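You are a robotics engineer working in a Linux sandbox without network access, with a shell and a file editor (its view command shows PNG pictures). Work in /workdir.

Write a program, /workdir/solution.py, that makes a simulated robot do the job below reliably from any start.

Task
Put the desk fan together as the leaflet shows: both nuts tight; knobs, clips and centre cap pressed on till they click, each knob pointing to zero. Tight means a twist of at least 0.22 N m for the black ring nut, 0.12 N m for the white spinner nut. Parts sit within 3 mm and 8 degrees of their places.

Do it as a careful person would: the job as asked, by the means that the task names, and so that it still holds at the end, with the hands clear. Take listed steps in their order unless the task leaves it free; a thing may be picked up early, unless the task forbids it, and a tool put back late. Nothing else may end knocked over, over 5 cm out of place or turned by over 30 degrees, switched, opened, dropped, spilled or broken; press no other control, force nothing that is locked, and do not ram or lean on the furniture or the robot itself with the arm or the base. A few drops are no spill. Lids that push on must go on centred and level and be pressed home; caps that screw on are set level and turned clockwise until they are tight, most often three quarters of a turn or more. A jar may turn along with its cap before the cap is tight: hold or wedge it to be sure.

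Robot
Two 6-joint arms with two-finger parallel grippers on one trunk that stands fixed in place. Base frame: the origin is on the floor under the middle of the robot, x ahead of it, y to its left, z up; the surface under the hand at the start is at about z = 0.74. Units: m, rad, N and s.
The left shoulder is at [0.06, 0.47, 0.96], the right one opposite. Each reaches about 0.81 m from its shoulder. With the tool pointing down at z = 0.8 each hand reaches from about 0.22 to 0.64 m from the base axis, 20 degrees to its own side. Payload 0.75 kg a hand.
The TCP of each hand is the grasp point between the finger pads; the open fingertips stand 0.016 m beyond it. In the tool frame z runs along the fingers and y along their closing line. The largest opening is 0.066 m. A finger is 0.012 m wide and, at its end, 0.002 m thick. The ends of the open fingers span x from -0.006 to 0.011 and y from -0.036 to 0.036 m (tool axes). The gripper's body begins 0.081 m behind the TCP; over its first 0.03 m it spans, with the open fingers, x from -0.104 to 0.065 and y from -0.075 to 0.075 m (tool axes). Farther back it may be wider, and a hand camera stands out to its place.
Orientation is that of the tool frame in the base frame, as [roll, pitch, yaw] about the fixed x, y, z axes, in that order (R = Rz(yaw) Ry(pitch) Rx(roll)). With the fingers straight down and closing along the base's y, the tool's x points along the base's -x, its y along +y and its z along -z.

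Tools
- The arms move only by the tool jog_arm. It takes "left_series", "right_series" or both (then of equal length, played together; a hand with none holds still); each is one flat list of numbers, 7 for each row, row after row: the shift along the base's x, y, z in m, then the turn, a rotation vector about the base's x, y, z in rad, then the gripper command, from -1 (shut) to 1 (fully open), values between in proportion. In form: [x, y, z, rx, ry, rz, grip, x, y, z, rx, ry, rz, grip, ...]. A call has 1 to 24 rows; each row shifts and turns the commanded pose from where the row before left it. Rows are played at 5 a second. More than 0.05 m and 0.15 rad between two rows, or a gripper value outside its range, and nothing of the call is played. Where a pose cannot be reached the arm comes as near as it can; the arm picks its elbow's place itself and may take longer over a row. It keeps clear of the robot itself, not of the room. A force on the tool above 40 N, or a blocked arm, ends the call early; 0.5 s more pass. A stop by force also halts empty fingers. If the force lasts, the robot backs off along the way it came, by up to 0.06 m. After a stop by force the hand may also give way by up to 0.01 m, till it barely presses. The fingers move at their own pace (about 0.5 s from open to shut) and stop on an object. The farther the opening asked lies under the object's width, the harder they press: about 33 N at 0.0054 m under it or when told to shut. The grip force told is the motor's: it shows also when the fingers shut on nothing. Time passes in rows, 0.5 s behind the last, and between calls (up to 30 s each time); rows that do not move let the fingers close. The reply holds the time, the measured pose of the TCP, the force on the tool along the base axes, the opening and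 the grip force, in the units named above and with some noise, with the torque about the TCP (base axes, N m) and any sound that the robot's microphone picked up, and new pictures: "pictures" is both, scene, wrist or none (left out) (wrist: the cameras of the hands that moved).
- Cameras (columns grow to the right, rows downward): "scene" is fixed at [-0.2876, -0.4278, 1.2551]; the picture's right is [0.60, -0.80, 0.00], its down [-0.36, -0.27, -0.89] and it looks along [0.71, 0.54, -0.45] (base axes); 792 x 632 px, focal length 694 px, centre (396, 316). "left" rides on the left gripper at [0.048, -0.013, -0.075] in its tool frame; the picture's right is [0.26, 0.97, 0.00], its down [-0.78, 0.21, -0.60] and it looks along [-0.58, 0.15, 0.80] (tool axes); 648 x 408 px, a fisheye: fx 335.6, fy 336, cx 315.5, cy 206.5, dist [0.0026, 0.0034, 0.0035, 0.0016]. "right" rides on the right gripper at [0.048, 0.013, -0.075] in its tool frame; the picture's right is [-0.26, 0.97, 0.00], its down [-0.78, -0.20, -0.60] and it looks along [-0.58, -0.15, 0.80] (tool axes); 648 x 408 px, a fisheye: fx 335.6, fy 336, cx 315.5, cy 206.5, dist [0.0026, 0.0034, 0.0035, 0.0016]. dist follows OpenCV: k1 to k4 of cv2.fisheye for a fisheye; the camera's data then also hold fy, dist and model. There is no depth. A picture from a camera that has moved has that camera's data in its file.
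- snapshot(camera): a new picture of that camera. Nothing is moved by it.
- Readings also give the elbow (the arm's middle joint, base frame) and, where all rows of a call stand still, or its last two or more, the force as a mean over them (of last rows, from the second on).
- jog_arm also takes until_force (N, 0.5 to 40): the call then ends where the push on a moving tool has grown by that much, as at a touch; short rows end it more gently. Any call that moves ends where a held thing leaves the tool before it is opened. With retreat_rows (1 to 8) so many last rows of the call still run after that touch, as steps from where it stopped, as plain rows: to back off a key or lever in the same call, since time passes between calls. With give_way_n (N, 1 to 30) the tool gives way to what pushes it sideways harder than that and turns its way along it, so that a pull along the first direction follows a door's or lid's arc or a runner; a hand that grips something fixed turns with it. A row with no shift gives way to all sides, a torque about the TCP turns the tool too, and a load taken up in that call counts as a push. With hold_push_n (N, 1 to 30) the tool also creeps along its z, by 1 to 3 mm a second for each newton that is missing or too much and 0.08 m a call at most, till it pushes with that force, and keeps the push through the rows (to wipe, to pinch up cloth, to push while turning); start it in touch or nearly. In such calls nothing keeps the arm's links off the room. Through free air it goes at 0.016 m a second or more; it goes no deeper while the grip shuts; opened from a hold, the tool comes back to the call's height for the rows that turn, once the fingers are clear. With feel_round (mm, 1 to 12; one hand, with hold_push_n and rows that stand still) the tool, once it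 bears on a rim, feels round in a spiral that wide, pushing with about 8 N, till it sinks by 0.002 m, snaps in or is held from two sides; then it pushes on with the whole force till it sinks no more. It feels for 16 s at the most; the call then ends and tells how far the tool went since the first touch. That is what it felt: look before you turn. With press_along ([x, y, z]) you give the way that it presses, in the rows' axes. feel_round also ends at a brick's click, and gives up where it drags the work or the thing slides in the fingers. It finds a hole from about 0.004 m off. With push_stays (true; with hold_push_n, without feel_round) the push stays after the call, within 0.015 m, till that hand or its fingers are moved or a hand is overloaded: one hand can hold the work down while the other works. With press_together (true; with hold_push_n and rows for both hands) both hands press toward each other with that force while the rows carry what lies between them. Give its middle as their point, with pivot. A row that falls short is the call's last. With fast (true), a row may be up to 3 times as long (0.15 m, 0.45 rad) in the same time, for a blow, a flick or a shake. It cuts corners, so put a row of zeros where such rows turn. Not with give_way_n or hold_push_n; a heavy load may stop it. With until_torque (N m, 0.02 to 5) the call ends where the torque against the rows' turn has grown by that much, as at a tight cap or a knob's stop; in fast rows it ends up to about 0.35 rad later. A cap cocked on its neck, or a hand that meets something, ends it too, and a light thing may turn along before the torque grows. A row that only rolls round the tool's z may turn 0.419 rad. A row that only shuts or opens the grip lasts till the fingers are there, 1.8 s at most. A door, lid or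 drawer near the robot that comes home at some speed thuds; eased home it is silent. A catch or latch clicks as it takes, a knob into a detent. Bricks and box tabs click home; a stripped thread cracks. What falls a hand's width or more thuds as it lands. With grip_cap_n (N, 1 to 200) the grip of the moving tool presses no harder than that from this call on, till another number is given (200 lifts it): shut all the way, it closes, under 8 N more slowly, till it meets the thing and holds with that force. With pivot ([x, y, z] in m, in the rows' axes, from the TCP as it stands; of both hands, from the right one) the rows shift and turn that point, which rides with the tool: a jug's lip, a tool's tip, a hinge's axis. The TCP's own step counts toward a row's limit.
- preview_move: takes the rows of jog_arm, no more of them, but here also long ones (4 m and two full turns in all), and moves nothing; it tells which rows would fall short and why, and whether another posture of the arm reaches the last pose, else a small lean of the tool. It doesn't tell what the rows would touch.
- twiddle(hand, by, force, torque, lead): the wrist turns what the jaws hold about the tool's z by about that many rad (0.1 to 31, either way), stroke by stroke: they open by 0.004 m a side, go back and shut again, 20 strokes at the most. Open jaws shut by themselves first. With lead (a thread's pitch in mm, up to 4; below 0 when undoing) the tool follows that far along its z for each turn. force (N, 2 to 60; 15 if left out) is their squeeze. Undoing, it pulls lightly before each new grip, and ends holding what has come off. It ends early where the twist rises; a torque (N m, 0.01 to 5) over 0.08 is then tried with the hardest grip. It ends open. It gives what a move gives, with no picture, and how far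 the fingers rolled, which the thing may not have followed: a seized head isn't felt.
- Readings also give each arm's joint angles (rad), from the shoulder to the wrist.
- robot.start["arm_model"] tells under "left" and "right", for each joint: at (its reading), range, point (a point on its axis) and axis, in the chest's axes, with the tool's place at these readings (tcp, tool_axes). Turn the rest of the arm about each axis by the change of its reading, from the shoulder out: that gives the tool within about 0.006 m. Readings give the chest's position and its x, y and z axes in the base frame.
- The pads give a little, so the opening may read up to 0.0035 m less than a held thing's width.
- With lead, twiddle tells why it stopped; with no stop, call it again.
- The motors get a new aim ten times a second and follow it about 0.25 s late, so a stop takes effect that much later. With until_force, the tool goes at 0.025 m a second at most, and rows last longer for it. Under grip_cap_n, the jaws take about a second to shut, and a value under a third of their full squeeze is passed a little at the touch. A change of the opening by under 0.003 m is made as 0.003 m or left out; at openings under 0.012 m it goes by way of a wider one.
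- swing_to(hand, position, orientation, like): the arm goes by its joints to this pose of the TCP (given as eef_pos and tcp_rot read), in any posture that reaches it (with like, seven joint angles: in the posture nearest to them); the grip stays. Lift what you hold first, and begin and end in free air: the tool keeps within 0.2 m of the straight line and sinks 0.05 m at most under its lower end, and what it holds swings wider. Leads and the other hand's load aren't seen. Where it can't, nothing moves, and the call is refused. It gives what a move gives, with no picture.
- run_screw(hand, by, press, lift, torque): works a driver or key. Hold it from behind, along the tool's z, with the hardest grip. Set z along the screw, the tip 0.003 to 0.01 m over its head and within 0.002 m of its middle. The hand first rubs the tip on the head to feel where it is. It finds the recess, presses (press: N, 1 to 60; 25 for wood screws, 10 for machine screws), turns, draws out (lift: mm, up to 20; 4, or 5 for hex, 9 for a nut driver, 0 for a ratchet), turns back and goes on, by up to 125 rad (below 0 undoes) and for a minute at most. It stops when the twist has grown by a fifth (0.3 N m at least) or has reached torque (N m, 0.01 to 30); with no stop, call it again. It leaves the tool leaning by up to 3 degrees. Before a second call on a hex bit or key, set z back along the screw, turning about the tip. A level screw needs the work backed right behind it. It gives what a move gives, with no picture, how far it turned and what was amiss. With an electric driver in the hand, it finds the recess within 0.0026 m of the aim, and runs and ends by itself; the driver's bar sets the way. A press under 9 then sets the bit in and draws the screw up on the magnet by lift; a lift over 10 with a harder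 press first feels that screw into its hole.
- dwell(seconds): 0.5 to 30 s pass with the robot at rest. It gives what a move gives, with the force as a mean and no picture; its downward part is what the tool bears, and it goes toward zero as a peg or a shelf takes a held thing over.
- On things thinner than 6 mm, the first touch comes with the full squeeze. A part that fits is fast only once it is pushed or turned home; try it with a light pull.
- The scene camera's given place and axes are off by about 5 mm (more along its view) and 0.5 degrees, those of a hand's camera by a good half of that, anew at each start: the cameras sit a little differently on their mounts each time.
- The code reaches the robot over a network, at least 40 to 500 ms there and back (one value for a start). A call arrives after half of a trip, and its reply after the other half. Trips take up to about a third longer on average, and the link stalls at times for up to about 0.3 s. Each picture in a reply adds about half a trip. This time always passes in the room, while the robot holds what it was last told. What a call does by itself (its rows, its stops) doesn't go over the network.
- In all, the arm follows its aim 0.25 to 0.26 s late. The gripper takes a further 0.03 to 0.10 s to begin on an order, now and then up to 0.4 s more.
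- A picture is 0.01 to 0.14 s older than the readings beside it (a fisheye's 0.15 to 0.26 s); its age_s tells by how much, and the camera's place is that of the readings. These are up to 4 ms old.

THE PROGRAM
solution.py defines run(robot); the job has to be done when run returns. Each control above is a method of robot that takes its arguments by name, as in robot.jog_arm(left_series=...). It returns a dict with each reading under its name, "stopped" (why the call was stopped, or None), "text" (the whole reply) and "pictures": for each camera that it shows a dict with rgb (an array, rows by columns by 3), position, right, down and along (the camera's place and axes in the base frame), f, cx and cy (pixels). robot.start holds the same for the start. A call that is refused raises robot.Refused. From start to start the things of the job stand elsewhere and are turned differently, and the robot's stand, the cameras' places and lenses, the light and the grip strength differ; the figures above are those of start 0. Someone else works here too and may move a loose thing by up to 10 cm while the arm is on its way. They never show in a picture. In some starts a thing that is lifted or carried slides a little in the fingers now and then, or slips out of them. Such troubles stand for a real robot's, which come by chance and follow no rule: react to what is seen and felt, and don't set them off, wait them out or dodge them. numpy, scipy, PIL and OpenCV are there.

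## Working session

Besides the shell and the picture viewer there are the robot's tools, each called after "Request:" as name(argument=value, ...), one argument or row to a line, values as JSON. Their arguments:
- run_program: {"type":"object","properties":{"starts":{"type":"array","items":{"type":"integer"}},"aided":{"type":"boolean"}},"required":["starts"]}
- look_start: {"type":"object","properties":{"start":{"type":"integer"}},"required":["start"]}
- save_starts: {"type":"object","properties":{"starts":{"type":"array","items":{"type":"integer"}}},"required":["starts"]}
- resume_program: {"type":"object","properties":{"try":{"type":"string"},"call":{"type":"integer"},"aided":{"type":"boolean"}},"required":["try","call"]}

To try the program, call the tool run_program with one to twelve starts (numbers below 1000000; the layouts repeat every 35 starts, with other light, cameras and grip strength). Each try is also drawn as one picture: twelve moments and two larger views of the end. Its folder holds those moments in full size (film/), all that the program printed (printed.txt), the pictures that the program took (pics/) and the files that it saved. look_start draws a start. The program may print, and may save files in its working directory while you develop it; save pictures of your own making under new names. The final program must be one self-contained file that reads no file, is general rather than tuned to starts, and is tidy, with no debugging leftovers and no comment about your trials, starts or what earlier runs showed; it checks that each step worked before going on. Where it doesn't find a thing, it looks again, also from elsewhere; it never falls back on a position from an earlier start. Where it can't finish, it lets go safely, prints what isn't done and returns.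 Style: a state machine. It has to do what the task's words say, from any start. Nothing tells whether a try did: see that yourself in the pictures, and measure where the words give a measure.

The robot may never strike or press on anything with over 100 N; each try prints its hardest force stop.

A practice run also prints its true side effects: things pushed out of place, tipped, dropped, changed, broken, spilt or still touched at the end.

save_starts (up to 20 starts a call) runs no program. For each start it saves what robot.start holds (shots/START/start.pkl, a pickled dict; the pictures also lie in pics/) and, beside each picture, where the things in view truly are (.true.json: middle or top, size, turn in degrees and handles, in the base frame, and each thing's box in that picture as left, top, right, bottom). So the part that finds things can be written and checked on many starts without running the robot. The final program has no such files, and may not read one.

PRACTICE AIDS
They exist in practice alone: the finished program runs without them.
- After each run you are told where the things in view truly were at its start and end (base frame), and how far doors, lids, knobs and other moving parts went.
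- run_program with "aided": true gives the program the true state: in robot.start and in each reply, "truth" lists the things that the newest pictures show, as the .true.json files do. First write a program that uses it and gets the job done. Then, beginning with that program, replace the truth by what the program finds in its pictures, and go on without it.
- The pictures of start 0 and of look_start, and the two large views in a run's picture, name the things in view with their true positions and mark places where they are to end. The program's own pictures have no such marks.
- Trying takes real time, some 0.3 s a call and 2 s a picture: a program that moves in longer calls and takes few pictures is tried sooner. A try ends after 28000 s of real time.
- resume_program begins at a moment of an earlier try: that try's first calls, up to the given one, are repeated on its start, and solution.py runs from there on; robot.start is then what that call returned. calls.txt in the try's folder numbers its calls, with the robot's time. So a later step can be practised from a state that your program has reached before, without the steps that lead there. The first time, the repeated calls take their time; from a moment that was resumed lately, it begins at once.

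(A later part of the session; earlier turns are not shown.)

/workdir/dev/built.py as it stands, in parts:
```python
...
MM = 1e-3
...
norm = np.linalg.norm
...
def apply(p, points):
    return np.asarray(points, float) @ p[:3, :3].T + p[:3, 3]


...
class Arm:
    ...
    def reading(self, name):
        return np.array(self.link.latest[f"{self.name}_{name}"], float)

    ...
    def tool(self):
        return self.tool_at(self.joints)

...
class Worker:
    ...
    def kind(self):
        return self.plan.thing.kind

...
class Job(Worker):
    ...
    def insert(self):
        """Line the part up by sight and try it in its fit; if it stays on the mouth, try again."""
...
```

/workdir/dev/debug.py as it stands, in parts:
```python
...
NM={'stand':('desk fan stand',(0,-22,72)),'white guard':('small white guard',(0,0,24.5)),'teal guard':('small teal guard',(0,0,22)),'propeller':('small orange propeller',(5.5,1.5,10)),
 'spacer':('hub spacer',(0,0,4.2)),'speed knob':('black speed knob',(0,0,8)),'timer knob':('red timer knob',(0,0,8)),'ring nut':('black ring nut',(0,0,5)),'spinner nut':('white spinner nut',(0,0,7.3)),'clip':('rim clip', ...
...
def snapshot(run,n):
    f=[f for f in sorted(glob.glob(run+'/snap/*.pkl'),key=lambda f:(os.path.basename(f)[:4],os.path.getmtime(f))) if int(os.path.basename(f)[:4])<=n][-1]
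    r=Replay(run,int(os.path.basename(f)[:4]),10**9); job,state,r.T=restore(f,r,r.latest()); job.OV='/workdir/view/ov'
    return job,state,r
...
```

```bash
cd /workdir; cat dev/debug.py dev/build.py dev/sumup.py dev/t_nut.py dev/ed.py; ls runs | tail -12; df -h /workdir | tail -1
```

```text
"""dev wrapper: records, logs against the truth, saves snapshots"""
import sys,os,pickle,time,json,io,glob
sys.path.insert(0,'/workdir/dev')
os.environ.setdefault('OPENBLAS_NUM_THREADS','1')
import built
from built import *
np.set_printoptions(precision=1,suppress=True,linewidth=250)
U=np.array([1e3]*3+[57.3]*3)
NM={'stand':('desk fan stand',(0,-22,72)),'white guard':('small white guard',(0,0,24.5)),'teal guard':('small teal guard',(0,0,22)),'propeller':('small orange propeller',(5.5,1.5,10)),
 'spacer':('hub spacer',(0,0,4.2)),'speed knob':('black speed knob',(0,0,8)),'timer knob':('red timer knob',(0,0,8)),'ring nut':('black ring nut',(0,0,5)),'spinner nut':('white spinner nut',(0,0,7.3)),'clip':('rim clip',(0,0,6.3)),'centre cap':('centre cap',(0,0,7))}
KINDS={k.name:k for k in ORDER+(STAND,)}
def extra(r):
    skip=('time_s','left_','right_','chest','stops so','left joints','right joints')
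    return ' | '.join(l for l in r['text'].split('\n') if not l.startswith(skip) and 'picture' not in l)[:200]
class Rec:
    def __init__(s,robot,n=0):
        s.robot=robot; s.start=robot.start; s.Refused=robot.Refused; s.n=n; s.f=open('rec.pkl','wb'); s.T={}; s.keep('start',{},robot.start)
    def keep(s,name,kw,r):
        for k,(n,c) in NM.items():
            t=[t for t in r.get('truth',[]) if t['name']==n]
            if t: s.T[k]=t
        d=dict(r); d['pictures']={c:{k:v for k,v in p.items() if k!='rgb'} for c,p in (r.get('pictures') or {}).items()}
        pickle.dump((s.n,name,kw,d),s.f); s.f.flush()
    def __getattr__(s,name):
        def call(**kw):
            r=getattr(s.robot,name)(**kw); s.n+=1; s.keep(name,kw,r)
            e=extra(r)
            if 'heard' in e or r.get('stopped'): print(f'[{s.n}] !!',e[:130])
            return r
        return call
class Saver(pickle.Pickler):
    def persistent_id(s,o):
        if isinstance(o,Kind): return o.name
        if isinstance(o,(Rec,Replay)): return 'robot'
        if isinstance(o,dict) and 'left_eef_pos' in o: return 'latest'
def restore(path,robot,latest):
    u=pickle.Unpickler(open(path,'rb')); u.persistent_load=lambda i: robot if i=='robot' else latest if i=='latest' else KINDS[i]
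    return u.load()
def true_pose(t,k):
    R=rot_z(t['yaw']*DEG); return pose(np.array(t['centre'])-R@np.array(NM[k][1])*MM,R)
class Debug(Job):
    OV='ov'
    def truth(s):
        T=s.link.robot.T
        if not s.plan or s.kind.name not in T or 'stand' not in T: return ''
        k=s.kind.name; ref=s.arm.tool[:3,3]; t=min(T[k],key=lambda t:norm(np.array(t['centre'])-ref))
        if s.plan.mounts and (s.offered or norm(np.array(t['centre'])-s.plan.goal[:3,3])<.09 and s.held is not None):
            S=true_pose(T['stand'][0],'stand')
            if s.fan.has(WHITE_GUARD) and s.kind in (TEAL_GUARD,CLIP) and 'white guard' in T:
                S[:3,:3]=rot_z(yaw_of(S)+wrap(T['white guard'][0]['yaw']*DEG-yaw_of(S),math.pi/2))
            d=difference(true_pose(t,k),S@s.plan.seat)*U
            return f"TRUE-seat {d[:3]} yaw {wrap(d[5],s.kind.period) if s.kind.period else 0:.0f} tilt {t['tilt']}"
        return f"TRUE {np.array(t['centre'])*1e3} yaw {t['yaw']} tilt {t['tilt']}"
    def note(s,label,*values,look=False):
        a=s.arm; r=s.link.latest
        if look and s.link.robot.T and AIDED_LOOKS: s.link.call('snapshot',camera=a.name)
        print(f"[{s.link.robot.n}]  ",label,*values,f"F={a.reading('contact_force')} gap={a.gap*1e3:.1f}",s.truth() if look else '',flush=True)
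    def seen(s,label,view,body,fit,guess,blockers):
        n=s.link.robot.n; p=fit.pose
        rel=f"at {p[:3,3]*1e3} yaw {yaw_of(p)/DEG:.0f} tilt {tilt_of(p)/DEG:.0f}" if label=='loose' else ''
        if label=='fan' and s.held is not None and s.plan.mounts: rel=f"part-seat {difference(s.arm.tool@s.held,p@s.plan.seat)*U}"
        print(f"[{n}]   {label} sup {fit.support:.2f}/{fit.count} d {difference(p,guess)*U}",rel,s.truth() if label!='held' and rel or label=='on fan' else '',flush=True)
        if getattr(view,'canvas',None) is None: view.canvas=cv2.resize((view.smooth[:,:,::-1]>>8).astype(np.uint8),None,fx=2,fy=2,interpolation=cv2.INTER_CUBIC)
        back=inverse(view.pose); o=Outline(view,body,fit.where,[(b,back@w) for b,w in blockers])
        for x,y in o.pixels: cv2.circle(view.canvas,(int(round((2*x+.5)*8)),int(round((2*y+.5)*8))),8,(0,255,0) if label=='fan' else (0,0,255),-1,cv2.LINE_AA,3)
        os.makedirs(s.OV,exist_ok=True); cv2.imwrite(f'{s.OV}/{n:04d}.jpg',view.canvas,[cv2.IMWRITE_JPEG_QUALITY,80])
    def enter(s,state):
        n=s.link.robot.n
        if state.__name__ not in('screw','regrip','seat','let_go','carry'): print(f"[{n}] == {state.__name__} t={s.link.latest['time_s']:.0f} cpu={time.process_time():.0f}",flush=True)
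        if isinstance(s.link.robot,Rec):
            os.makedirs('snap',exist_ok=True); Saver(open(f'snap/{n:04d}_{state.__name__}.pkl','wb')).dump((s,state.__name__,s.link.robot.T))
    def surveyed(s):
        print('   stand',s.fan.pose[:2,3]*1e3,round(yaw_of(s.fan.pose)/DEG),'things',*[f"{t.kind.name[:3]}{tuple(int(x) for x in t.middle[:2]*1e3)}{'/%d'%(tilt_of(t.pose)/DEG) if not t.upright else ''}".replace(' ','') for t in s.room.things],len(s.room.things)+len(s.fan.parts),flush=True)
    def planned(s):
        p=s.plan; T=p.grasp
        print(f"   PLAN {s.kind.name} {p.arm.name} at {p.thing.middle[:2]*1e3} lean {math.asin(np.clip(T[2,0],-1,1))/-DEG:.0f} cost {p.cost:.1f}",'MOUNT '+str(p.seat[:2,3]*1e3) if p.mounts else f'SHOVE {p.goal[-1][:2,3]*1e3} {yaw_of(p.goal[-1])/DEG:.0f}' if s.kind is STAND else f'FERRY {p.goal[:2,3]*1e3}',flush=True)
AIDED_LOOKS=False
class Tee:
    def __init__(s): s.f=open('log.txt','w'); s.o=sys.stdout
    def write(s,t):
        s.f.write(t); s.f.flush()
        if t.startswith(('Setback','Not done','The fan is')): s.o.write(t[:110]+'\n')
    def flush(s): s.o.flush()
def run(robot,snap=None):
    sys.stdout=Tee()
    if snap:
        rec=Rec(robot,int(os.path.basename(snap)[:4])); job,state,rec.T=restore(snap,rec,robot.start); job.run(getattr(job,state))
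    else:
        job=Debug(Rec(robot)); job.run(job.begin)
Job.lost=False
def resumed(robot,snap):
    rec=Rec(robot,int(os.path.basename(snap)[:4])); job,state,rec.T=restore(snap,rec,robot.start); return job
class Replay:
    class Refused(Exception): pass
    class End(BaseException): pass
    def __init__(s,run,n,until):
        s.run=run; s.R={}; s.n=n; s.until=until; s.T={}
        with open(run+'/rec.pkl','rb') as f:
            while True:
                try: e=pickle.load(f); s.R[e[0]]=e
                except Exception: break
        s.first=min(s.R)
        calls=[k for k in sorted(s.R) if k>s.first and s.R[k][3]['pictures']]
        names=sorted({int(f.split('_')[0]) for f in os.listdir(run+'/pics') if f.endswith('.png')})
        s.pic=dict(zip(calls,names[len(names)-len(calls):])); s.pic[s.first]=0
    def reply(s,n):
        d=dict(s.R[n][3])
        for c,p in d['pictures'].items():
            f=f'{s.run}/pics/{s.pic[n]:03d}_{c}.png'
            if os.path.exists(f): p['rgb']=cv2.imread(f)[:,:,::-1]
        for k,(nm,c) in NM.items():
            t=[t for t in d.get('truth',[]) if t['name']==nm]
            if t: s.T[k]=t
        return d
    def latest(s): return next(s.R[n][3] for n in range(s.n,-1,-1) if n in s.R and 'left_eef_pos' in s.R[n][3])
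    def __getattr__(s,name):
        def call(**kw):
            s.n+=1
            if s.n>s.until or s.n not in s.R: raise Replay.End('end')
            if s.R[s.n][1]!=name or s.R[s.n][2].get('pictures')!=kw.get('pictures'): raise Replay.End(f'diverged at {s.n}: {name} vs {s.R[s.n][1]}')
            return s.reply(s.n)
        return call
def snapshot(run,n):
    f=[f for f in sorted(glob.glob(run+'/snap/*.pkl'),key=lambda f:(os.path.basename(f)[:4],os.path.getmtime(f))) if int(os.path.basename(f)[:4])<=n][-1]
    r=Replay(run,int(os.path.basename(f)[:4]),10**9); job,state,r.T=restore(f,r,r.latest()); job.OV='/workdir/view/ov'
    return job,state,r
if __name__=='__main__':
    import debug
    job,state,r=debug.snapshot(sys.argv[1],int(sys.argv[2])); r.until=int(sys.argv[3])
    try: job.run(getattr(job,state))
    except debug.Replay.End as e: print(e)
"""build.py dev|final"""
import sys,glob,re
def text(debug):
    out=[]
    for f in sorted(glob.glob('/workdir/src/[a-z]_*.py')):
        lines=[l for l in open(f).read().split('\n') if not l.endswith('# BUILD-DROP') and (debug or not l.endswith('# DEBUG'))]
        out.append('\n'.join(lines).strip('\n'))
    return open('/workdir/src/header.txt').read()+'\n\n\n'.join(out)+'\n'
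if sys.argv[1]=='final': open('/workdir/solution.py','w').write(text(False))
else:
    t=text(True); open('/workdir/dev/built.py','w').write(t)
    if sys.argv[1]!='lib': open('/workdir/solution.py','w').write("import sys; sys.path.insert(0,'/workdir/dev')\nimport debug\ndef run(robot): debug.run(robot,%r)\n"%(sys.argv[2] if len(sys.argv)>2 else None))
import sys,glob,re,os
for d in sorted(glob.glob('/workdir/runs/%s_*'%sys.argv[1]),key=lambda d:int(d.split('start')[1])):
    if not os.path.exists(d+'/log.txt'): continue
    L=open(d+'/log.txt').read().split('\n'); out=[]; n=0; probes=0; t=''
    for l in L:
        m=re.match(r'\[(\d+)\]',l)
        if m: n=int(m.group(1))
        if '== ' in l: t=l.split('t=')[1]
        if ' probed ' in l: probes+=1
        if 'PLAN' in l:
            if probes>1: out[-1]+=f'x{probes}'
            probes=0; w=l.split(); k=w[1][:3]
            out.append(k.upper() if 'MOUNT' in l else k)
        if '== tap' in l: out.append('tap')
        if l.startswith('Setback'): out.append(f"<{n}:{l.split(chr(39))[1]}:{l.split(': ',1)[1][:44]}>")
        if l.startswith(('Not done','The fan')): out.append(l[:30])
    print(os.path.basename(d)[4:],f'(L{int(d.split("start")[1])%35})',' '.join(out),f'n={n} t={t}')
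import sys; sys.path.insert(0,'/workdir/dev')
from debug import *
run,a,b,name=sys.argv[1],int(sys.argv[2]),int(sys.argv[3]),sys.argv[4]
r=Replay(run,0,10**9)
np.set_printoptions(precision=2,suppress=True,linewidth=250)
for n in range(a,b+1):
    _,c,kw,d=r.R[n]
    if 'left_eef_pos' not in d: continue
    h='left' if 'left_series' in kw else 'right'
    R=Rotation.from_euler('xyz',d[h+'_tcp_rot']).as_matrix(); T={t['name']:t for t in d['truth']}
    t=[v for k,v in T.items() if name in k]; t=t[0] if t else None; s=T.get('desk fan stand'); g=T.get('small white guard')
    print(n,f"q6 {d[h+'_joint angles'][6]:.2f} p",np.round(np.array(d[h+'_eef_pos'])*1e3,1).tolist(),'tq',(R.T@d[h+'_torque']),'F',np.round(R.T@d[h+'_contact_force']),f"gap {d[h+'_finger_gap']*1e3:.1f}",t and (t['centre'],t['yaw'],t['tilt']),s and s['yaw'],g and (g['yaw'],g['tilt']),'STOP' if d['stopped'] else '')
def sub(path, old, new):
    path='/workdir/'+path
    t=open(path).read(); assert t.count(old)==1, (path, old, t.count(old)); open(path,'w').write(t.replace(old,new))
def between(path, a, b, new):
    path='/workdir/'+path
    t=open(path).read(); i=t.index(a); j=t.index(b,i); open(path,'w').write(t[:i]+new+t[j:])
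035_start7
036_start24
037_start24
038_start24
039_start100
039_start101
039_start102
039_start103
039_start104
039_start105
039_start106
039_start107
/dev/vda        252G  4.2G   77G   6% /
```

```bash
cd /workdir; python dev/sumup.py 039; grep -n "PLAN clip\|Setback\|stand \[" runs/039_start100/log.txt | head -50
```

```text
start100 (L30) spe sta sta SPE tap TIM WHIx2 rin RIN SPA PRO SPI TEAx3 CLI CLI <643:inspect:the clip is not in its place> CLIx2 CLI cli cli cli cli cli cli cli cli cli cli cli cli cli cli cli cli cli cli cli cli cli cli cli Not done: clip, clip, centre c n=734 t=2423 cpu=1642
start101 (L31) spe tim sta sta sta SPE TIMx3 WHIx5 RIN SPA PRO <436:take:stopped in row 1 (left hand): the force on t> PRO spi <488:take:the fingers have missed the spinner nut> spi <509:take:the fingers have missed the spinner nut> spi <530:take:the fingers have missed the spinner nut> spi <584:take:the fingers have missed the spinner nut> spi <605:take:the fingers have missed the spinner nut> spi <626:take:the fingers have missed the spinner nut> spi <680:take:the fingers have missed the spinner nut> spi <705:take:stopped in row 1 (right hand): the force on > spi <726:take:the fingers have missed the spinner nut> Not done: spinner nut, teal gu n=726 t=1693 cpu=261
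start102 (L32) cli sta sta sta sta sta sta sta sta SPE TIMx3 sta WHIx2 RINx2 spa SPA PROx2 SPI <683:screw:the fingers have missed the spinner nut> <694:inspect:the spinner nut is not in its place> SPI <699:approach:the spinner nut is not where it was> <730:choose:there is no way to get the spinner nut to it> <761:choose:there is no way to get the spinner nut to it> <792:choose:there is no way to get the spinner nut to it> <823:choose:there is no way to get the spinner nut to it> <854:choose:there is no way to get the spinner nut to it> <885:choose:there is no way to get the spinner nut to it> Not done: spinner nut, teal gu n=885 t=2314 cpu=307
start103 (L33) cen cen spi cli sta sta sta cli sta sta sta sta SPE tap TIM WHI RIN SPA PRO SPI <618:screw:the fingers have missed the spinner nut> <628:inspect:the spinner nut is not in its place> SPI <633:approach:the spinner nut is not where it was> <658:choose:there is no way to get the spinner nut to it> SPI spi <687:approach:the spinner nut is not where it was> <716:choose:there is no way to get the spinner nut to it> spi spi <748:approach:the spinner nut is not where it was> spi <797:take:the fingers have missed the spinner nut> spi <802:choose:there is no way to get the spinner nut to it> Not done: spinner nut, teal gu n=802 t=1987 cpu=298
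start104 (L34) cen spe cli sta sta sta sta sta sta sta sta sta SPE TIM WHIx6 RIN SPA PRO <537:offer:the fan does not show where it should stand> <541:offer:the fan does not show where it should stand> <560:inspect:the propeller is not in its place> PRO <593:approach:the propeller is not where it was> <626:choose:there is no way to get the propeller to its > <659:choose:there is no way to get the propeller to its > <692:choose:there is no way to get the propeller to its > <725:choose:there is no way to get the propeller to its > pro <760:approach:the propeller is not where it was> Not done: propeller, spinner n n=760 t=1977 cpu=356
start105 (L0) <23:survey:not all parts are in sight> <47:survey:not all parts are in sight> spe tim cli sta sta sta SPE TIM tap WHIx4 RIN SPA PRO <586:offer:the fan does not show where it should stand> <590:offer:the fan does not show where it should stand> <594:offer:the fan does not show where it should stand> <598:offer:the fan does not show where it should stand> <602:offer:the fan does not show where it should stand> <606:offer:the fan does not show where it should stand> <610:offer:the fan does not show where it should stand> <614:offer:the fan does not show where it should stand> <618:offer:the fan does not show where it should stand> <621:give_up:stopped in row 5 (left hand): the force on t> Not done: propeller, spinner n n=621 t=1380 cpu=267
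start106 (L1) spe cli cli sta sta SPE tap TIM WHI RIN SPA PRO <353:offer:the fan does not show where it should stand> <357:offer:the fan does not show where it should stand> <372:inspect:the propeller is not in its place> <403:choose:there is no way to get the propeller to its > <438:choose:there is no way to get the propeller to its > PRO <475:approach:the propeller is not where it was> <506:choose:there is no way to get the propeller to its > <537:choose:there is no way to get the propeller to its > <568:choose:there is no way to get the propeller to its > Not done: propeller, spinner n n=568 t=1631 cpu=308
start107 (L2) tim spa cli cli sta sta SPE tap TIM <213:approach:the timer knob is not where it was> TIM WHIx3 RIN SPA PRO <468:inspect:the propeller is not in its place> PRO <472:approach:the propeller is not where it was> PRO <524:offer:the fan does not show where it should stand> <545:inspect:the propeller is not in its place> PRO <579:approach:the propeller is not where it was> pro <610:approach:the propeller is not where it was> <641:choose:there is no way to get the propeller to its > <672:choose:there is no way to get the propeller to its > <703:choose:there is no way to get the propeller to its > Not done: propeller, spinner n n=703 t=1868 cpu=441
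4:   stand [469.1  24.2] 101 things whi(539,258) tea(554,-244) pro(364,301) rin(294,450)/17 cen(319,-120) spe(375,24) tim(347,-248) spi(403,416) spa(595,156) cli(300,-176) cli(538,-113) cli(363,-309) cli(657,-86) 13
35:   stand [364.7  14.4] -95 things whi(540,259) tea(555,-243) pro(364,301) rin(294,453)/16 cen(318,-118) spe(398,-180) tim(344,-247) spi(403,416) spa(596,157) cli(300,-175) cli(538,-113) cli(360,-309) cli(660,-85) 13
335:   PLAN clip right at [ 300.4 -175.9] lean 10 cost 0.8 MOUNT [ 59.6 -59.6]
364:   PLAN clip right at [ 360.1 -309.8] lean 10 cost 0.9 MOUNT [59.6 59.6]
391:Setback in step 'inspect': the clip is not in its place
394:   PLAN clip right at [ 538.2 -113.1] lean 20 cost 0.9 MOUNT [59.6 59.6]
431:   PLAN clip left at [422.  -42.3] lean 20 cost 1.6 MOUNT [-59.6 -59.6]
435:   PLAN clip right at [660.3 -85.6] lean 48 cost 3.1 FERRY [544.  40.]
439:   PLAN clip right at [655.2 -86.1] lean 48 cost 2.4 FERRY [ 261.7 -200. ]
449:   PLAN clip right at [ 266.2 -197.4] lean -20 cost 1.7 FERRY [544.  -10.7]
453:   PLAN clip right at [ 262.8 -198.4] lean -0 cost 1.8 FERRY [544.  16.]
457:   PLAN clip right at [ 265.8 -196. ] lean -20 cost 1.3 FERRY [ 258.3 -201.3]
461:   PLAN clip right at [ 263.1 -198.1] lean -10 cost 1.5 FERRY [544.  -8.]
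465:   PLAN clip right at [ 265.8 -196.1] lean -20 cost 1.3 FERRY [ 258.2 -201.3]
469:   PLAN clip right at [ 263.  -198.4] lean -0 cost 1.8 FERRY [544.  16.]
473:   PLAN clip right at [ 265.7 -196.1] lean -20 cost 1.3 FERRY [ 258.2 -201.3]
477:   PLAN clip right at [ 263.2 -198.6] lean -0 cost 1.8 FERRY [544.  16.]
481:   PLAN clip right at [ 265.8 -196. ] lean -20 cost 1.8 FERRY [566.7  13.7]
485:   PLAN clip right at [ 263.2 -198.4] lean -0 cost 1.9 FERRY [568.  40.]
489:   PLAN clip right at [ 266.  -196.1] lean -20 cost 1.3 FERRY [ 258.2 -201.3]
493:   PLAN clip right at [ 263.  -198.4] lean -0 cost 1.8 FERRY [544.  16.]
497:   PLAN clip right at [ 265.7 -196. ] lean -20 cost 1.7 FERRY [566.7  13.8]
501:   PLAN clip right at [ 262.6 -198.4] lean -0 cost 2.1 FERRY [544.  40.]
505:   PLAN clip right at [ 265.8 -195.7] lean -20 cost 1.7 FERRY [566.7  13.8]
509:   PLAN clip right at [ 262.8 -198.3] lean -0 cost 2.1 FERRY [544.  40.]
513:   PLAN clip right at [ 265.8 -195.7] lean -20 cost 1.8 FERRY [566.7  13.8]
517:   PLAN clip right at [ 262.9 -198.5] lean -0 cost 1.9 FERRY [568.  40.]
521:   PLAN clip right at [ 265.8 -195.9] lean -20 cost 1.8 FERRY [566.7  13.8]
525:   PLAN clip right at [ 263.  -197.9] lean -0 cost 2.1 FERRY [544.  40.]
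529:   PLAN clip right at [ 265.8 -195.9] lean -20 cost 1.8 FERRY [566.7  13.8]
```

```bash
cd /workdir; head -30 runs/039_start105/log.txt; cat runs/039_start105/printed.txt | tail -30 | cut -c1-250
```

```text
[0] == begin t=0 cpu=1
[1] == survey t=2 cpu=1
[23]   gauge [17, 8] [-1.6  0.5 -0.2  4.4 -0.   2.2] [-0.7  0.1 -0.2  1.1  1.6  0.2] F=[-4.6  6.  -0.5] gap=66.0 
   stand [535.2  91. ] 94 things whi(563,268) tea(517,-141) rin(573,430) cen(521,-287) spe(270,-15)/25 tim(361,-79) spi(385,446)/19 spa(263,309) cli(349,115) cli(352,-119) cli(313,-216) cli(337,-278) 12
Setback in step 'survey': not all parts are in sight
[23] == recover t=75 cpu=87
[26] == survey t=109 cpu=87
[47]   gauge [35, 15] [-1.6  0.4  0.   4.4 -0.1  2.2] [-0.7  0.1 -0.1  1.   1.6  0.2] F=[-4.8  7.9 -0.4] gap=66.0 
   stand [534.4  91.2] 94 things whi(562,268) tea(516,-141) pro(302,217) rin(571,432) cen(521,-287) spe(360,-80) spi(385,447)/28 spa(262,309) cli(350,116) cli(352,-120) cli(312,-217) cli(337,-277) 12
Setback in step 'survey': not all parts are in sight
[47] == recover t=191 cpu=131
[50] == survey t=225 cpu=131
[71]   gauge [54, 24] [-1.7  0.4  0.   4.4 -0.1  2.2] [-0.7  0.1 -0.1  1.1  1.7  0.2] F=[-5.   7.6 -1.2] gap=66.0 
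   stand [534.2  91. ] 94 things whi(562,267) tea(516,-142) pro(302,216) rin(572,429) cen(520,-285) spe(268,-16)/31 tim(360,-80) spi(384,447)/28 spa(263,307) cli(346,114) cli(351,-118) cli(312,-216) cli(336,-276) 13
[71] == choose t=313 cpu=177
   PLAN speed knob right at [268.2 -16.2] lean -0 cost 0.2 FERRY [ 376. -176.]
[72] == approach t=344 cpu=179
[73]   loose sup 0.80/106 d [ 0.8  2.9 -0.1 -2.9  6.8 -0.5] at [273.2 -13.  745.1] yaw -29 tilt 25 TRUE [271. -14. 754.] yaw -34.0 tilt 31
[74]   loose sup 0.84/106 d [ 0.2  0.6  1.2  2.8 -3.9  1.3] at [273.4 -12.4 746.3] yaw -28 tilt 29 TRUE [271. -14. 754.] yaw -34.0 tilt 31
[74] == take t=352 cpu=180
[81]   shut [-1.7  0.4 19.7] F=[-0.2 -0.5  3.9] gap=25.0 
[82]   held sup 0.90/69 d [-0.1 -0.3  0.7 -0.6  0.1 -0.8]  
[82] == put_down t=364 cpu=180
[88]   loose sup 0.78/106 d [ 0.1  0.2 -0.7  3.5  0.4 -0.8] at [ 377.  -175.1  747.1] yaw 55 tilt 0 TRUE [ 380. -177.  756.] yaw 55.0 tilt 0
[88] == choose t=376 cpu=180
   PLAN timer knob right at [360.5 -80.5] lean -0 cost 0.0 FERRY [ 424. -272.]
[88] == approach t=376 cpu=182
[89]   loose sup 0.89/106 d [ 1.9  4.7 -1.2 -0.  -0.   0.6] at [362.3 -75.7 746.1] yaw 149 tilt 0 TRUE [363. -78. 756.] yaw 149.0 tilt 0
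[90]   loose sup 0.86/106 d [-1.  -1.   2.2 -0.3 -0.3  0.2] at [361.3 -76.8 748.3] yaw 149 tilt 0 TRUE [363. -78. 756.] yaw 149.0 tilt 0
[90] == take t=386 cpu=183
Setback in step 'survey': not all parts are in sight
Setback in step 'survey': not all parts are in sight
Setback in step 'offer': the fan does not show where it should stand
Setback in step 'offer': the fan does not show where it should stand
Setback in step 'offer': the fan does not show where it should stand
Setback in step 'offer': the fan does not show where it should stand
Setback in step 'offer': the fan does not show where it should stand
Setback in step 'offer': the fan does not show where it should stand
Setback in step 'offer': the fan does not show where it should stand
Setback in step 'offer': the fan does not show where it should stand
Setback in step 'offer': the fan does not show where it should stand
Setback in step 'give_up': stopped in row 5 (left hand): the force on the tool passed its limit at 40 N (the r
Not done: propeller, spinner nut, teal guard, clip, clip, clip, clip, centre cap
```

```bash
cd /workdir; sed -n 335,470p runs/039_start100/log.txt | cut -c1-210
```

```text
   PLAN clip right at [ 300.4 -175.9] lean 10 cost 0.8 MOUNT [ 59.6 -59.6]
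[577] == approach t=1331 cpu=112
[578]   loose sup 0.95/62 d [ 1.2  4.  -0.9  0.2 -0.  -0. ] at [ 301.6 -171.9  747. ] yaw -0 tilt 0 TRUE [ 296. -176.  754.] yaw -75.0 tilt 0
[579]   loose sup 0.95/62 d [-1.  -0.4  0.7 -0.1 -0.1 -0. ] at [ 300.6 -172.4  747.7] yaw -0 tilt 0 TRUE [ 296. -176.  754.] yaw -75.0 tilt 0
[579] == take t=1345 cpu=112
[594]   shut [ 4.5  0.2 21. ] F=[2.2 3.1 1. ] gap=11.5 
[595]   held sup 0.90/29 d [ 0.8 -0.1 -1.2 -0.  -0.6 -0. ]  
[595] == offer t=1371 cpu=112
[596]   held sup 0.68/30 d [ 0.1  0.3 -0.4  0.2  0.   0. ]  
[596]   fan sup 0.74/99 d [ 2.1  1.6  0.4 -0.1 -0.1  0. ] part-seat [-2.5 -0.1 18.6  0.3  0.  -0. ] TRUE-seat [-2.4 -1.7 20.7] yaw 0 tilt 0
[596] == insert t=1376 cpu=112
[598]   held sup 0.66/30 d [ 0.1  0.2 -0.3  0.1 -0.   0. ]  
[598]   fan sup 0.73/99 d [-0.1 -0.7 -0.2 -0.3  0.1 -0. ] part-seat [ 0.1  1.2 14.2  0.6 -0.3 -0. ] TRUE-seat [ 0.6 -0.7 16.7] yaw 0 tilt 1
[601]   aimed [ 0.1  0.6  2.1  0.4  4.1 -2.6] F=[-3.8 -8.3 -0.4] gap=11.5 TRUE-seat [ 0.6 -0.7 12.7] yaw 0 tilt 1
[602]   probed 0.2 F=[1.9 0.9 2.3] gap=11.5 TRUE-seat [-0.4 -0.7  4.7] yaw 0 tilt 1
[603]   held sup 0.65/30 d [-0.1  0.1  0.   0.1  0.1 -0. ]  
[603]   fan sup 0.71/65 d [ 0.4  0.1  0.2  0.3 -0.5 -0.1] part-seat [0.7 1.5 2.7 0.  0.7 0.1] TRUE-seat [-0.4 -0.7  4.7] yaw 0 tilt 1
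[604]   seated -0.5 F=[0.6 0.7 3.5] gap=11.5 TRUE-seat [-1.3  0.5  2.7] yaw 0 tilt 1
[604] == press t=1387 cpu=112
[605]   bear 4 F=[2.  3.5 3.1] gap=11.5 
[606]   bear 8 F=[ 1.8  0.5 10.6] gap=11.5 
[607]   bear 12 F=[ 2.2  3.  16.4] gap=11.5 
[608]   bear 16 F=[ 3.   2.9 20.5] gap=11.5 
[609] !! heard: snap
[609]   bear 20 F=[ 2.8  3.1 19. ] gap=11.9 
[611] == inspect t=1398 cpu=112
[612]   fan sup 0.67/94 d [-0.2  0.9 -0.5 -0.2  0.2  0.5]  
[612]   on fan sup 0.66/41 d [ 1.  -1.6 -0.2  1.4  1.1  0. ]  TRUE-seat [ 0.7  0.6 -0.3] yaw 0 tilt 0
[612] == choose t=1400 cpu=112
   PLAN clip right at [ 360.1 -309.8] lean 10 cost 0.9 MOUNT [59.6 59.6]
[612] == approach t=1400 cpu=114
[613]   loose sup 0.95/62 d [ 4.8  4.3 -0.6  0.1 -0.  -0. ] at [ 364.9 -305.4  747.2] yaw -0 tilt 0 TRUE [ 355. -310.  754.] yaw 23.0 tilt 0
[614]   loose sup 0.87/62 d [-1.6 -0.3  0.3 -0.1 -0.1 -0. ] at [ 363.3 -305.8  747.5] yaw -0 tilt 0 TRUE [ 355. -310.  754.] yaw 23.0 tilt 0
[614] == take t=1410 cpu=114
[619]   shut [ 5.   0.3 21.3] F=[-4.4 -0.6  2.1] gap=11.5 
[620]   held sup 0.92/30 d [ 0.7  0.4 -0.4 -0.1 -0.5 -0. ]  
[620] == offer t=1421 cpu=114
[621]   held sup 0.77/29 d [-0.   0.1  0.   0.1 -0.3 -0. ]  
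[621]   fan sup 0.76/93 d [-0.5  0.1 -0.4  0.1  0.1  1.4] part-seat [-3.  -1.1 25.8  0.2 -0.9 -1.1] TRUE-seat [-2.4 -2.2 27.7] yaw 0 tilt 1
[621] == insert t=1426 cpu=115
[623]   held sup 0.89/30 d [ 0.3 -0.4  0.5 -0.  -0.2  0. ]  
[623]   fan sup 0.72/56 d [-0.6  0.5 -0.6 -0.1  0.1  0. ] part-seat [ 1.  -1.3 12.6 -0.1 -0.2  0.2] TRUE-seat [ 1.6 -1.2 12.7] yaw 0 tilt 1
[630]   aimed [-1.2 -0.3  1.5 -5.   6.  -0.5] F=[ 1.8  1.7 -2.8] gap=11.5 TRUE-seat [1.8 1.7 9.7] yaw 0 tilt 1
[631]   probed 2.9 F=[6.9 6.5 9.8] gap=11.5 TRUE-seat [0.7 1.8 4.7] yaw 0 tilt 2
[632]   held sup 0.65/29 d [ 0.  -0.3  0.1 -0.  -0.1 -0. ]  
[632]   fan sup 0.54/49 d [-0.2  0.1 -0.3 -0.2  0.1 -1.5] part-seat [1.  1.5 5.  0.7 0.  1.1] TRUE-seat [0.7 1.8 5.7] yaw 0 tilt 2
[635]   seated 2.6 F=[ 6.4  6.  11.2] gap=11.5 TRUE-seat [0.5 3.8 4.7] yaw 0 tilt 13
[635] == press t=1448 cpu=115
[636]   bear 4 F=[6.9 5.6 9.4] gap=11.5 
[637]   bear 8 F=[-2.1 -2.6 10.2] gap=11.5 
[638]   bear 12 F=[ 1.9  3.1 13.5] gap=11.5 
[639]   bear 16 F=[-1.  -1.4 20.7] gap=11.5 
[640]   bear 20 F=[ 1.8  3.2 28.1] gap=11.5 
[642] == inspect t=1461 cpu=115
[643]   fan sup 0.72/74 d [-0.8 -0.9  0.3  0.2  0.1  1.3]  
[643]   on fan sup 0.29/41 d [-0.3  0.   0.3 -0.1 -0.1  0. ]  TRUE-seat [-3.4  6.8  1.7] yaw 0 tilt 66
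Setback in step 'inspect': the clip is not in its place
[643] == recover t=1463 cpu=115
[646] == choose t=1469 cpu=115
   PLAN clip right at [ 538.2 -113.1] lean 20 cost 0.9 MOUNT [59.6 59.6]
[646] == approach t=1469 cpu=117
[647]   loose sup 0.94/62 d [ 0.8  1.5 -2.8  0.2 -0.2 -0. ] at [ 539.  -111.6  745. ] yaw -0 tilt 0 TRUE [ 535. -116.  754.] yaw 154.0 tilt 0
[648]   loose sup 0.95/62 d [-1.9  0.1  0.8 -0.2  0.1 -0. ] at [ 537.2 -111.5  745.8] yaw -0 tilt 0 TRUE [ 535. -116.  754.] yaw 154.0 tilt 0
[648] == take t=1478 cpu=117
[652]   shut [ 6.2  0.2 20.4] F=[-6.7 -5.7  2.2] gap=11.5 
[653]   held sup 0.95/30 d [ 0.8 -0.3  0.5 -0.   0.1 -0. ]  
[653] == offer t=1487 cpu=117
[655]   held sup 0.50/29 d [-0.2  0.1 -0.   0.   0.1  0. ]  
[655]   fan sup 0.71/104 d [ 0.5 -0.  -0.9  0.   0.4  0.1] part-seat [-3.2  1.8 20.4  0.1 -0.5  0.2] TRUE-seat [-3.4  1.8 20.7] yaw 0 tilt 2
[655] == insert t=1494 cpu=117
[658]   held sup 0.50/29 d [ 0.1 -0.2  0.1  0.   0.1 -0. ]  
[658]   fan sup 0.73/84 d [-0.4  0.1 -0.1 -0.   0.2  0. ] part-seat [ 0.4 -0.8 15.   0.2  0.4  0.3] TRUE-seat [-0.4 -1.2 14.7] yaw 0 tilt 1
[665]   aimed [ 1.5 -1.4  3.8 10.9  6.3 -3.2] F=[ 3.8 -1.5  3.8] gap=11.5 TRUE-seat [ 1.6 -1.2 11.7] yaw 0 tilt 3
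[666]   probed 5.4 F=[ 7.3 -0.8 11. ] gap=11.5 TRUE-seat [ 2.6 -3.2  7.7] yaw 0 tilt 25
[667]   held sup 0.71/27 d [-1.3  3.  -0.1  6.9  4.  -0. ]  
[667]   fan sup 0.70/67 d [ 2.8 -1.2  0.7  0.2  0.5 -0.6] part-seat [-0.6  1.6  7.1  7.9  3.6  0.2] TRUE-seat [ 2.6 -3.2  7.7] yaw 0 tilt 25
[668]   held sup 0.61/25 d [-0.6  0.6 -0.5  0.   0.1  0. ]  
[668]   fan sup 0.75/129 d [-3.1  2.7 -1.   0.2 -0.4  1.2] part-seat [-16.1  10.   19.7   7.5   4.5   1.3] TRUE-seat [-14.4   8.8  20.7] yaw 0 tilt 25
[670] !! heard: thud
[673]   held sup 0.85/27 d [-0.3  0.6 -0.9  0.   0.2  0. ]  
[673]   fan sup 0.74/64 d [-0.7  0.2  0.1  0.   0.   0.9] part-seat [-1.  -0.9 13.  -0.3 -0.1 -1. ] TRUE-seat [-0.5 -2.2 14.7] yaw 0 tilt 16
[680]   aimed [ 0.3  0.7  2.3  1.8  1.1 -3.1] F=[-10.4  -9.4  -1.6] gap=11.5 TRUE-seat [ 1.5 -0.2 11.7] yaw 0 tilt 16
[681]   probed -0.2 F=[1.1 1.1 2.9] gap=11.5 TRUE-seat [ 1.5 -0.2  3.7] yaw 0 tilt 16
[682]   held sup 0.36/25 d [-0.5 -0.1  0.1  0.  -0.  -0. ]  
[682]   fan sup 0.75/44 d [ 0.8 -1.   1.4  0.2  0.2  0.3] part-seat [-1.6  1.8  0.6 -0.1  0.1 -0.4] TRUE-seat [ 1.5 -0.2  3.7] yaw 0 tilt 16
[682]   seated -0.9 F=[1.1 1.1 2.9] gap=11.5 TRUE-seat [ 1.5 -0.2  3.7] yaw 0 tilt 16
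[682] == press t=1537 cpu=118
[683]   bear 4 F=[-3.3 -2.8  4.2] gap=11.5 
[684]   bear 8 F=[-6.8 -5.6 13.1] gap=11.5 
[685]   bear 12 F=[-4.3 -5.9 17.5] gap=11.5 
[686] !! heard: snap
[686]   bear 16 F=[-5.4 -5.3 17.1] gap=11.5 
[688] == inspect t=1548 cpu=118
[689]   fan sup 0.69/89 d [-1.9  0.4 -0.7 -0.2  0.3 -0.4]  
[689]   on fan sup 0.66/41 d [ 0.1  0.1  0.3  0.4 -0.9 -0. ]  TRUE-seat [-0.5  0.8 -0.3] yaw 0 tilt 0
[689] == choose t=1550 cpu=118
   PLAN clip left at [422.  -42.3] lean 20 cost 1.6 MOUNT [-59.6 -59.6]
[690] == approach t=1556 cpu=119
[691]   loose sup 0.53/62 d [   8.7  -30.5 -122.   -94.6   18.9   64.4] at [430.7 -72.8 754. ] yaw 120 tilt 90 TRUE [422. -44. 883.] yaw -122.0 tilt 0
[691] == choose t=1561 cpu=119
   PLAN clip right at [660.3 -85.6] lean 48 cost 3.1 FERRY [544.  40.]
[692] == approach t=1596 cpu=168
[693]   loose sup 0.93/62 d [ -5.1  -0.5   8.6   0.  179.9   0. ] at [655.2 -86.1 748.5] yaw 15 tilt 180 TRUE [653. -90. 746.] yaw 150.0 tilt 180
[693] == choose t=1601 cpu=169
   PLAN clip right at [655.2 -86.1] lean 48 cost 2.4 FERRY [ 261.7 -200. ]
[693] == approach t=1601 cpu=234
[694]   loose sup 0.95/62 d [  0.6   0.3  -0.2   0.1   0.  -16. ] at [655.8 -85.9 748.3] yaw 86 tilt 180 TRUE [653. -90. 746.] yaw 150.0 tilt 180
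[695]   loose sup 0.94/62 d [ -1.4   0.6   1.6   0.3   0.3 -16. ] at [654.3 -85.2 749.9] yaw -138 tilt 180 TRUE [653. -90. 746.] yaw 150.0 tilt 180
[695] == take t=1638 cpu=234
[704]   shut [ 2.4 -0.4 10.7] F=[-4.6 -3.8  4.7] gap=11.9 
[705]   held sup 0.54/36 d [ 0.4 -0.4  0.3  0.  -0.3  0. ]  
[705] == put_down t=1655 cpu=234
[713]   loose sup 0.71/43 d [  -3.1    2.8   -3.9   -2.  -153.3   23.8] at [ 259.9 -197.6  746.1] yaw 2 tilt 91 TRUE [ 259. -202.  746.] yaw 91.0 tilt 90
[713] == choose t=1672 cpu=235
   PLAN clip right at [ 266.2 -197.4] lean -20 cost 1.7 FERRY [544.  -10.7]
[713] == approach t=1672 cpu=291
[714]   loose sup 0.89/62 d [  7.6  -1.4  -1.9  55.5 -33.1 150.8] at [ 267.5 -199.   744.2] yaw 174 tilt 49 TRUE [ 259. -202.  746.] yaw 91.0 tilt 90
[714] == choose t=1705 cpu=291
   PLAN clip right at [ 262.8 -198.4] lean -0 cost 1.8 FERRY [544.  16.]
[714] == approach t=1705 cpu=353
[715]   loose sup 0.85/62 d [ -8.1   3.1   0.9 -11.6 128.9 -53.6] at [ 259.5 -195.9  745.1] yaw -1 tilt 89 TRUE [ 259. -202.  746.] yaw 91.0 tilt 90
[715] == choose t=1741 cpu=353
   PLAN clip right at [ 265.8 -196. ] lean -20 cost 1.3 FERRY [ 258.3 -201.3]
[715] == approach t=1741 cpu=414
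[716]   loose sup 0.89/62 d [  8.4  -2.7  -0.8  52.4 -42.1 150.6] at [ 267.8 -198.6  744.3] yaw 175 tilt 50 TRUE [ 259. -202.  746.] yaw 91.0 tilt 90
[716] == choose t=1777 cpu=415
   PLAN clip right at [ 263.1 -198.1] lean -10 cost 1.5 FERRY [544.  -8.]
[716] == approach t=1777 cpu=481
[717]   loose sup 0.86/62 d [ -8.4   2.6   1.  -11.1 129.9 -51.6] at [ 259.5 -196.   745.4] yaw -1 tilt 89 TRUE [ 259. -202.  746.] yaw 91.0 tilt 90
[717] == choose t=1813 cpu=481
   PLAN clip right at [ 265.8 -196.1] lean -20 cost 1.3 FERRY [ 258.2 -201.3]
[717] == approach t=1813 cpu=546
[718]   loose sup 0.88/62 d [  8.2  -3.   -1.3  52.1 -42.2 149.8] at [ 267.7 -199.1  744.1] yaw 174 tilt 49 TRUE [ 259. -202.  746.] yaw 91.0 tilt 90
[718] == choose t=1849 cpu=546
   PLAN clip right at [ 263.  -198.4] lean -0 cost 1.8 FERRY [544.  16.]
[718] == approach t=1849 cpu=610
```

```bash
cd /workdir; for s in 100 101 104 107; do echo start $s; ls -l --time-style=+%H:%M:%S runs/039_start$s/snap | awk 'NR>1{print $6,$7}' | awk 'NR%22==1' | tr '\n' ' '; ls -l --time-style=+%H:%M:%S runs/039_start$s/snap | tail -1 | awk '{print $6,$7}'; ls runs/039_start$s/pics/*.png | wc -l; done; nproc; ps aux --sort=-%cpu | head -5
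```

```text
start 100
23:29:18 0000_begin.pkl 23:38:40 0128_seat.pkl 23:40:47 0193_offer.pkl 23:44:46 0292_regrip.pkl 23:48:16 0364_seat.pkl 23:55:00 0475_screw.pkl 00:01:29 0603_seat.pkl 00:07:27 0682_seat.pkl 00:19:11 0718_approach.pkl 00:35:05 0729_approach.pkl 00:41:19 0734_give_up.pkl
195
start 101
23:28:53 0000_begin.pkl 23:36:27 0111_take.pkl 23:41:17 0217_inspect.pkl 23:45:20 0343_screw.pkl 23:50:29 0431_choose.pkl 23:54:28 0514_take.pkl 00:02:11 0685_take.pkl 00:03:30 0726_give_up.pkl
214
start 104
23:29:16 0000_begin.pkl 23:36:49 0116_choose.pkl 23:39:58 0208_shove.pkl 23:44:10 0306_take.pkl 23:48:39 0434_offer.pkl 23:53:44 0525_let_go.pkl 23:57:49 0596_survey.pkl 00:09:31 0760_give_up.pkl
307
start 107
23:29:10 0000_begin.pkl 23:34:49 0090_choose.pkl 23:40:34 0210_choose.pkl 23:44:49 0318_seat.pkl 23:48:38 0417_choose.pkl 23:53:12 0503_choose.pkl 00:02:09 0641_choose.pkl 00:06:46 0703_give_up.pkl
313
2
USER       PID %CPU %MEM    VSZ   RSS TTY      STAT START   TIME COMMAND
root         1  0.3  0.3  67156 14336 ?        S<Ll Jan01   2:45 /process_api --firecracker-init --addr 0.0.0.0:2024 --max-ws-buffer-size 32768 --block-local-connections --log-vsock-port 5002 --control-vsock-port 5001 --listen-vsock-port 2024 --tcp-readiness-only --auth-required
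root      9582  0.1  0.0      0     0 ?        I    01:17   0:02 [kdamond.0]
root      9112  0.0  0.0      0     0 ?        I    Jan01   0:01 [kworker/0:0-events]
```

```bash
cd /workdir; cat > dev/t_lash.py <<'E'
import sys; sys.path.insert(0,'/workdir/dev')
from debug import *
run,a,b=sys.argv[1],int(sys.argv[2]),int(sys.argv[3])
job,state,r=snapshot(run,a)
np.set_printoptions(precision=1,suppress=True,linewidth=250)
arm=job.arm; k=job.kind.name; q0=None
for n in range(a,b+1):
    _,c,kw,d=r.R[n]
    if 'left_eef_pos' not in d: continue
    job.link.latest=d
    p=apply(arm.tool@job.held,np.array(NM[k][1])*MM)
    t=min((t for t in d['truth'] if t['name']==NM[k][0]),key=lambda t:norm(np.array(t['centre'])-p),default=None)
    q=arm.joints
    rows=np.array(kw.get(arm.name+'_series',[0]*7)).reshape(-1,7)
    print(n,'dq',(q-q0)*1e3 if q0 is not None else q,'belief',p*1e3,'true-belief',(np.array(t['centre'])-p)*1e3 if t else '',t and t['tilt'],'cmd',rows[:,:3].sum(0)*1e3,'F',arm.reading('contact_force'))
    q0=q
E
python dev/t_lash.py runs/039_start100 621 635; python dev/t_lash.py runs/039_start100 655 667
```

```text
621 dq [ 0.8  0.8  0.8  0.2  1.5 -1.4] belief [420.4 -43.2 908.5] true-belief [-1.4 -4.8  2.5] 1 cmd [ 59.6 257.  134.3] F [10.2 11.1  0.5]
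622 dq [ -6.8  46.2 -37.2   8.9  13.6 -27.6] belief [424.  -42.3 894.2] true-belief [-1.  -4.7  1.8] 1 cmd [  4.    1.2 -23.5] F [-9.5 -9.5 -1.9]
624 dq [  1.9   2.7   3.    5.1 -13.7   5.3] belief [423.8 -39.3 892. ] true-belief [-0.8 -4.7  2. ] 1 cmd [-1.7  3.3 -3.7] F [-0.8 -1.8  1.5]
625 dq [ 0.2 -0.   1.4 -2.4  3.7 -3.8] belief [423.3 -40.4 891.5] true-belief [-1.3 -4.6  1.5] 1 cmd [-0.2 -2.4 -0.3] F [1.4 2.4 2.2]
626 dq [-0.2  2.2 -1.5 -0.6  8.5 -0.2] belief [422.4 -41.7 890.6] true-belief [-1.4 -4.3  2.4] 1 cmd [-0.1 -0.1 -0. ] F [-7.5 -7.2 -1.2]
627 dq [ -0.2  -3.1 -10.1   3.4  -4.2   3.9] belief [424.2 -38.9 895.5] true-belief [-1.2 -4.1  2.5] 1 cmd [ 0.9  3.  20.1] F [13.6 12.6  0.5]
628 dq [ 0.6  8.7  8.  -4.1 10.2 -6. ] belief [421.5 -42.5 888.1] true-belief [-1.5 -4.5  1.9] 1 cmd [ -3.4  -5.4 -25.1] F [-2.9 -3.2  1.2]
629 dq [-0.4  1.5 -7.4  1.8  2.6  5.5] belief [422.1 -41.7 889.5] true-belief [-2.1 -4.3  2.5] 1 cmd [ 1.4  3.4 21.2] F [ 4.   3.5 -3.1]
630 dq [ 0.3 -4.6  4.4  1.4 -4.3  1.1] belief [421.9 -41.2 890.8] true-belief [-0.9 -4.8  2.2] 1 cmd [0.4 0.4 1.4] F [ 1.8  1.7 -2.8]
631 dq [ -2.6  -8.   31.4   9.6 -34.9  -3.2] belief [422.3 -40.2 886.3] true-belief [-1.3 -4.8  1.7] 2 cmd [ -1.1  -1.2 -27.2] F [6.9 6.5 9.8]
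633 dq [  0.5  -8.   16.3   1.  -22.9   0.6] belief [423.1 -38.7 886. ] true-belief [-1.1 -5.3  2. ] 6 cmd [ 0.5  0.4 -2. ] F [ 6.8  6.2 11.2]
634 dq [  0.4  -1.1   3.8   1.  -10.   -0.3] belief [423.8 -37.5 885.5] true-belief [-0.8 -5.5  2.5] 8 cmd [ 1.1  1.  -0.1] F [ 7.4  6.4 11.2]
635 dq [  2.2  -4.8   9.6  -2.6 -15.9   1.4] belief [424.3 -36.1 885.3] true-belief [-1.3 -4.9  2.7] 13 cmd [ 0.9  0.8 -0.1] F [ 6.4  6.  11.2]
655 dq [ 0.7  0.8  0.9  0.4  1.5 -1.5] belief [419.7 -40.6 902.3] true-belief [-1.7 -3.4  1.7] 2 cmd [-72.   38.4 -41.5] F [1.9 1.  2.9]
656 dq [-12.3  21.5 -18.1   1.4   3.6  -6.3] belief [426.4 -43.3 895.9] true-belief [-2.4 -3.7  2.1] 2 cmd [ 6.4 -0.6 -2.6] F [-9.1 -8.7 -1.1]
657 dq [ 0.4  0.7 -1.  10.5 10.1 -4.6] belief [423.4 -42.8 896.6] true-belief [-2.4 -4.2  1.4] 1 cmd [-3.9 -0.3  0.8] F [-3.9 -3.4  0.5]
659 dq [ 0.9 -0.4  7.4 -6.8 -9.5  2.1] belief [424.2 -43.3 894.1] true-belief [-2.2 -3.7  1.9] 1 cmd [-0.8  0.3 -7.4] F [2.1 0.2 2.7]
660 dq [-1.9 -0.6  4.5 -1.  -6.  -0.2] belief [425.4 -44.  893. ] true-belief [-2.4 -4.   1. ] 1 cmd [-0.5  0.6 -1. ] F [ 8.1  4.8 10.3]
661 dq [-2.6  1.  -0.3  7.4  4.2  0.9] belief [424.9 -44.4 893. ] true-belief [-1.9 -3.6  1. ] 1 cmd [-3.8  1.6  1.4] F [4.8 0.5 4.1]
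662 dq [-4.2 -3.8 11.2 12.2 -7.7 -6.5] belief [424.6 -44.6 892.7] true-belief [-1.6 -3.4  1.3] 2 cmd [-1.3  1.6  0.8] F [6.8 2.8 6.7]
663 dq [ -4.1   1.    0.8  13.4  -9.5 -16.6] belief [426.1 -42.9 892.9] true-belief [-2.1 -4.1  2.1] 3 cmd [0.3 3.3 1. ] F [5.7 2.3 6.4]
664 dq [  8.1  -1.1  -3.  -23.6   7.5  23.7] belief [424.9 -44.1 892.7] true-belief [-1.9 -3.9  1.3] 3 cmd [-0.8 -1.  -0.6] F [-1.9 -4.8  4.5]
665 dq [-0.6 -0.1 -0.3  4.7  0.2 -8.5] belief [424.6 -43.5 893.2] true-belief [-1.6 -3.5  1.8] 3 cmd [-2.7  3.3  1.7] F [ 3.8 -1.5  3.8]
666 dq [ -7.1  -7.5  30.    5.6 -28.8 -17.5] belief [426.8 -45.7 888.7] true-belief [-2.8 -3.3  2.3] 25 cmd [ -0.9  -1.9 -14.4] F [ 7.3 -0.8 11. ]
```

```bash
cd /workdir; cat dev/crops.py; python dev/crops.py runs/039_start100 330 250 830 650 621 623 632 643 655 667
```

```text
"""crops.py run x0 y0 x1 y1 n1 n2 ... -> view/c.jpg (coordinates in the 2x overlay)"""
import sys,cv2,numpy as np
run=sys.argv[1]; x0,y0,x1,y1=map(int,sys.argv[2:6]); ims=[]
for n in sys.argv[6:]:
    im=cv2.imread(f'{run}/ov/{int(n):04d}.jpg' if not run.startswith('view') else f'view/ov/{int(n):04d}.jpg')[y0:y1,x0:x1].copy(); cv2.putText(im,n,(5,25),0,.8,(0,255,255),2); ims.append(im)
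c=2 if len(ims) in(2,4) else min(3,len(ims))
while len(ims)%c: ims.append(ims[0]*0)
im=np.vstack([np.hstack(ims[i:i+c]) for i in range(0,len(ims),c)]); s=min(1,1500/im.shape[1])
cv2.imwrite('view/c.jpg',cv2.resize(im,None,fx=s,fy=s,interpolation=cv2.INTER_AREA))
```

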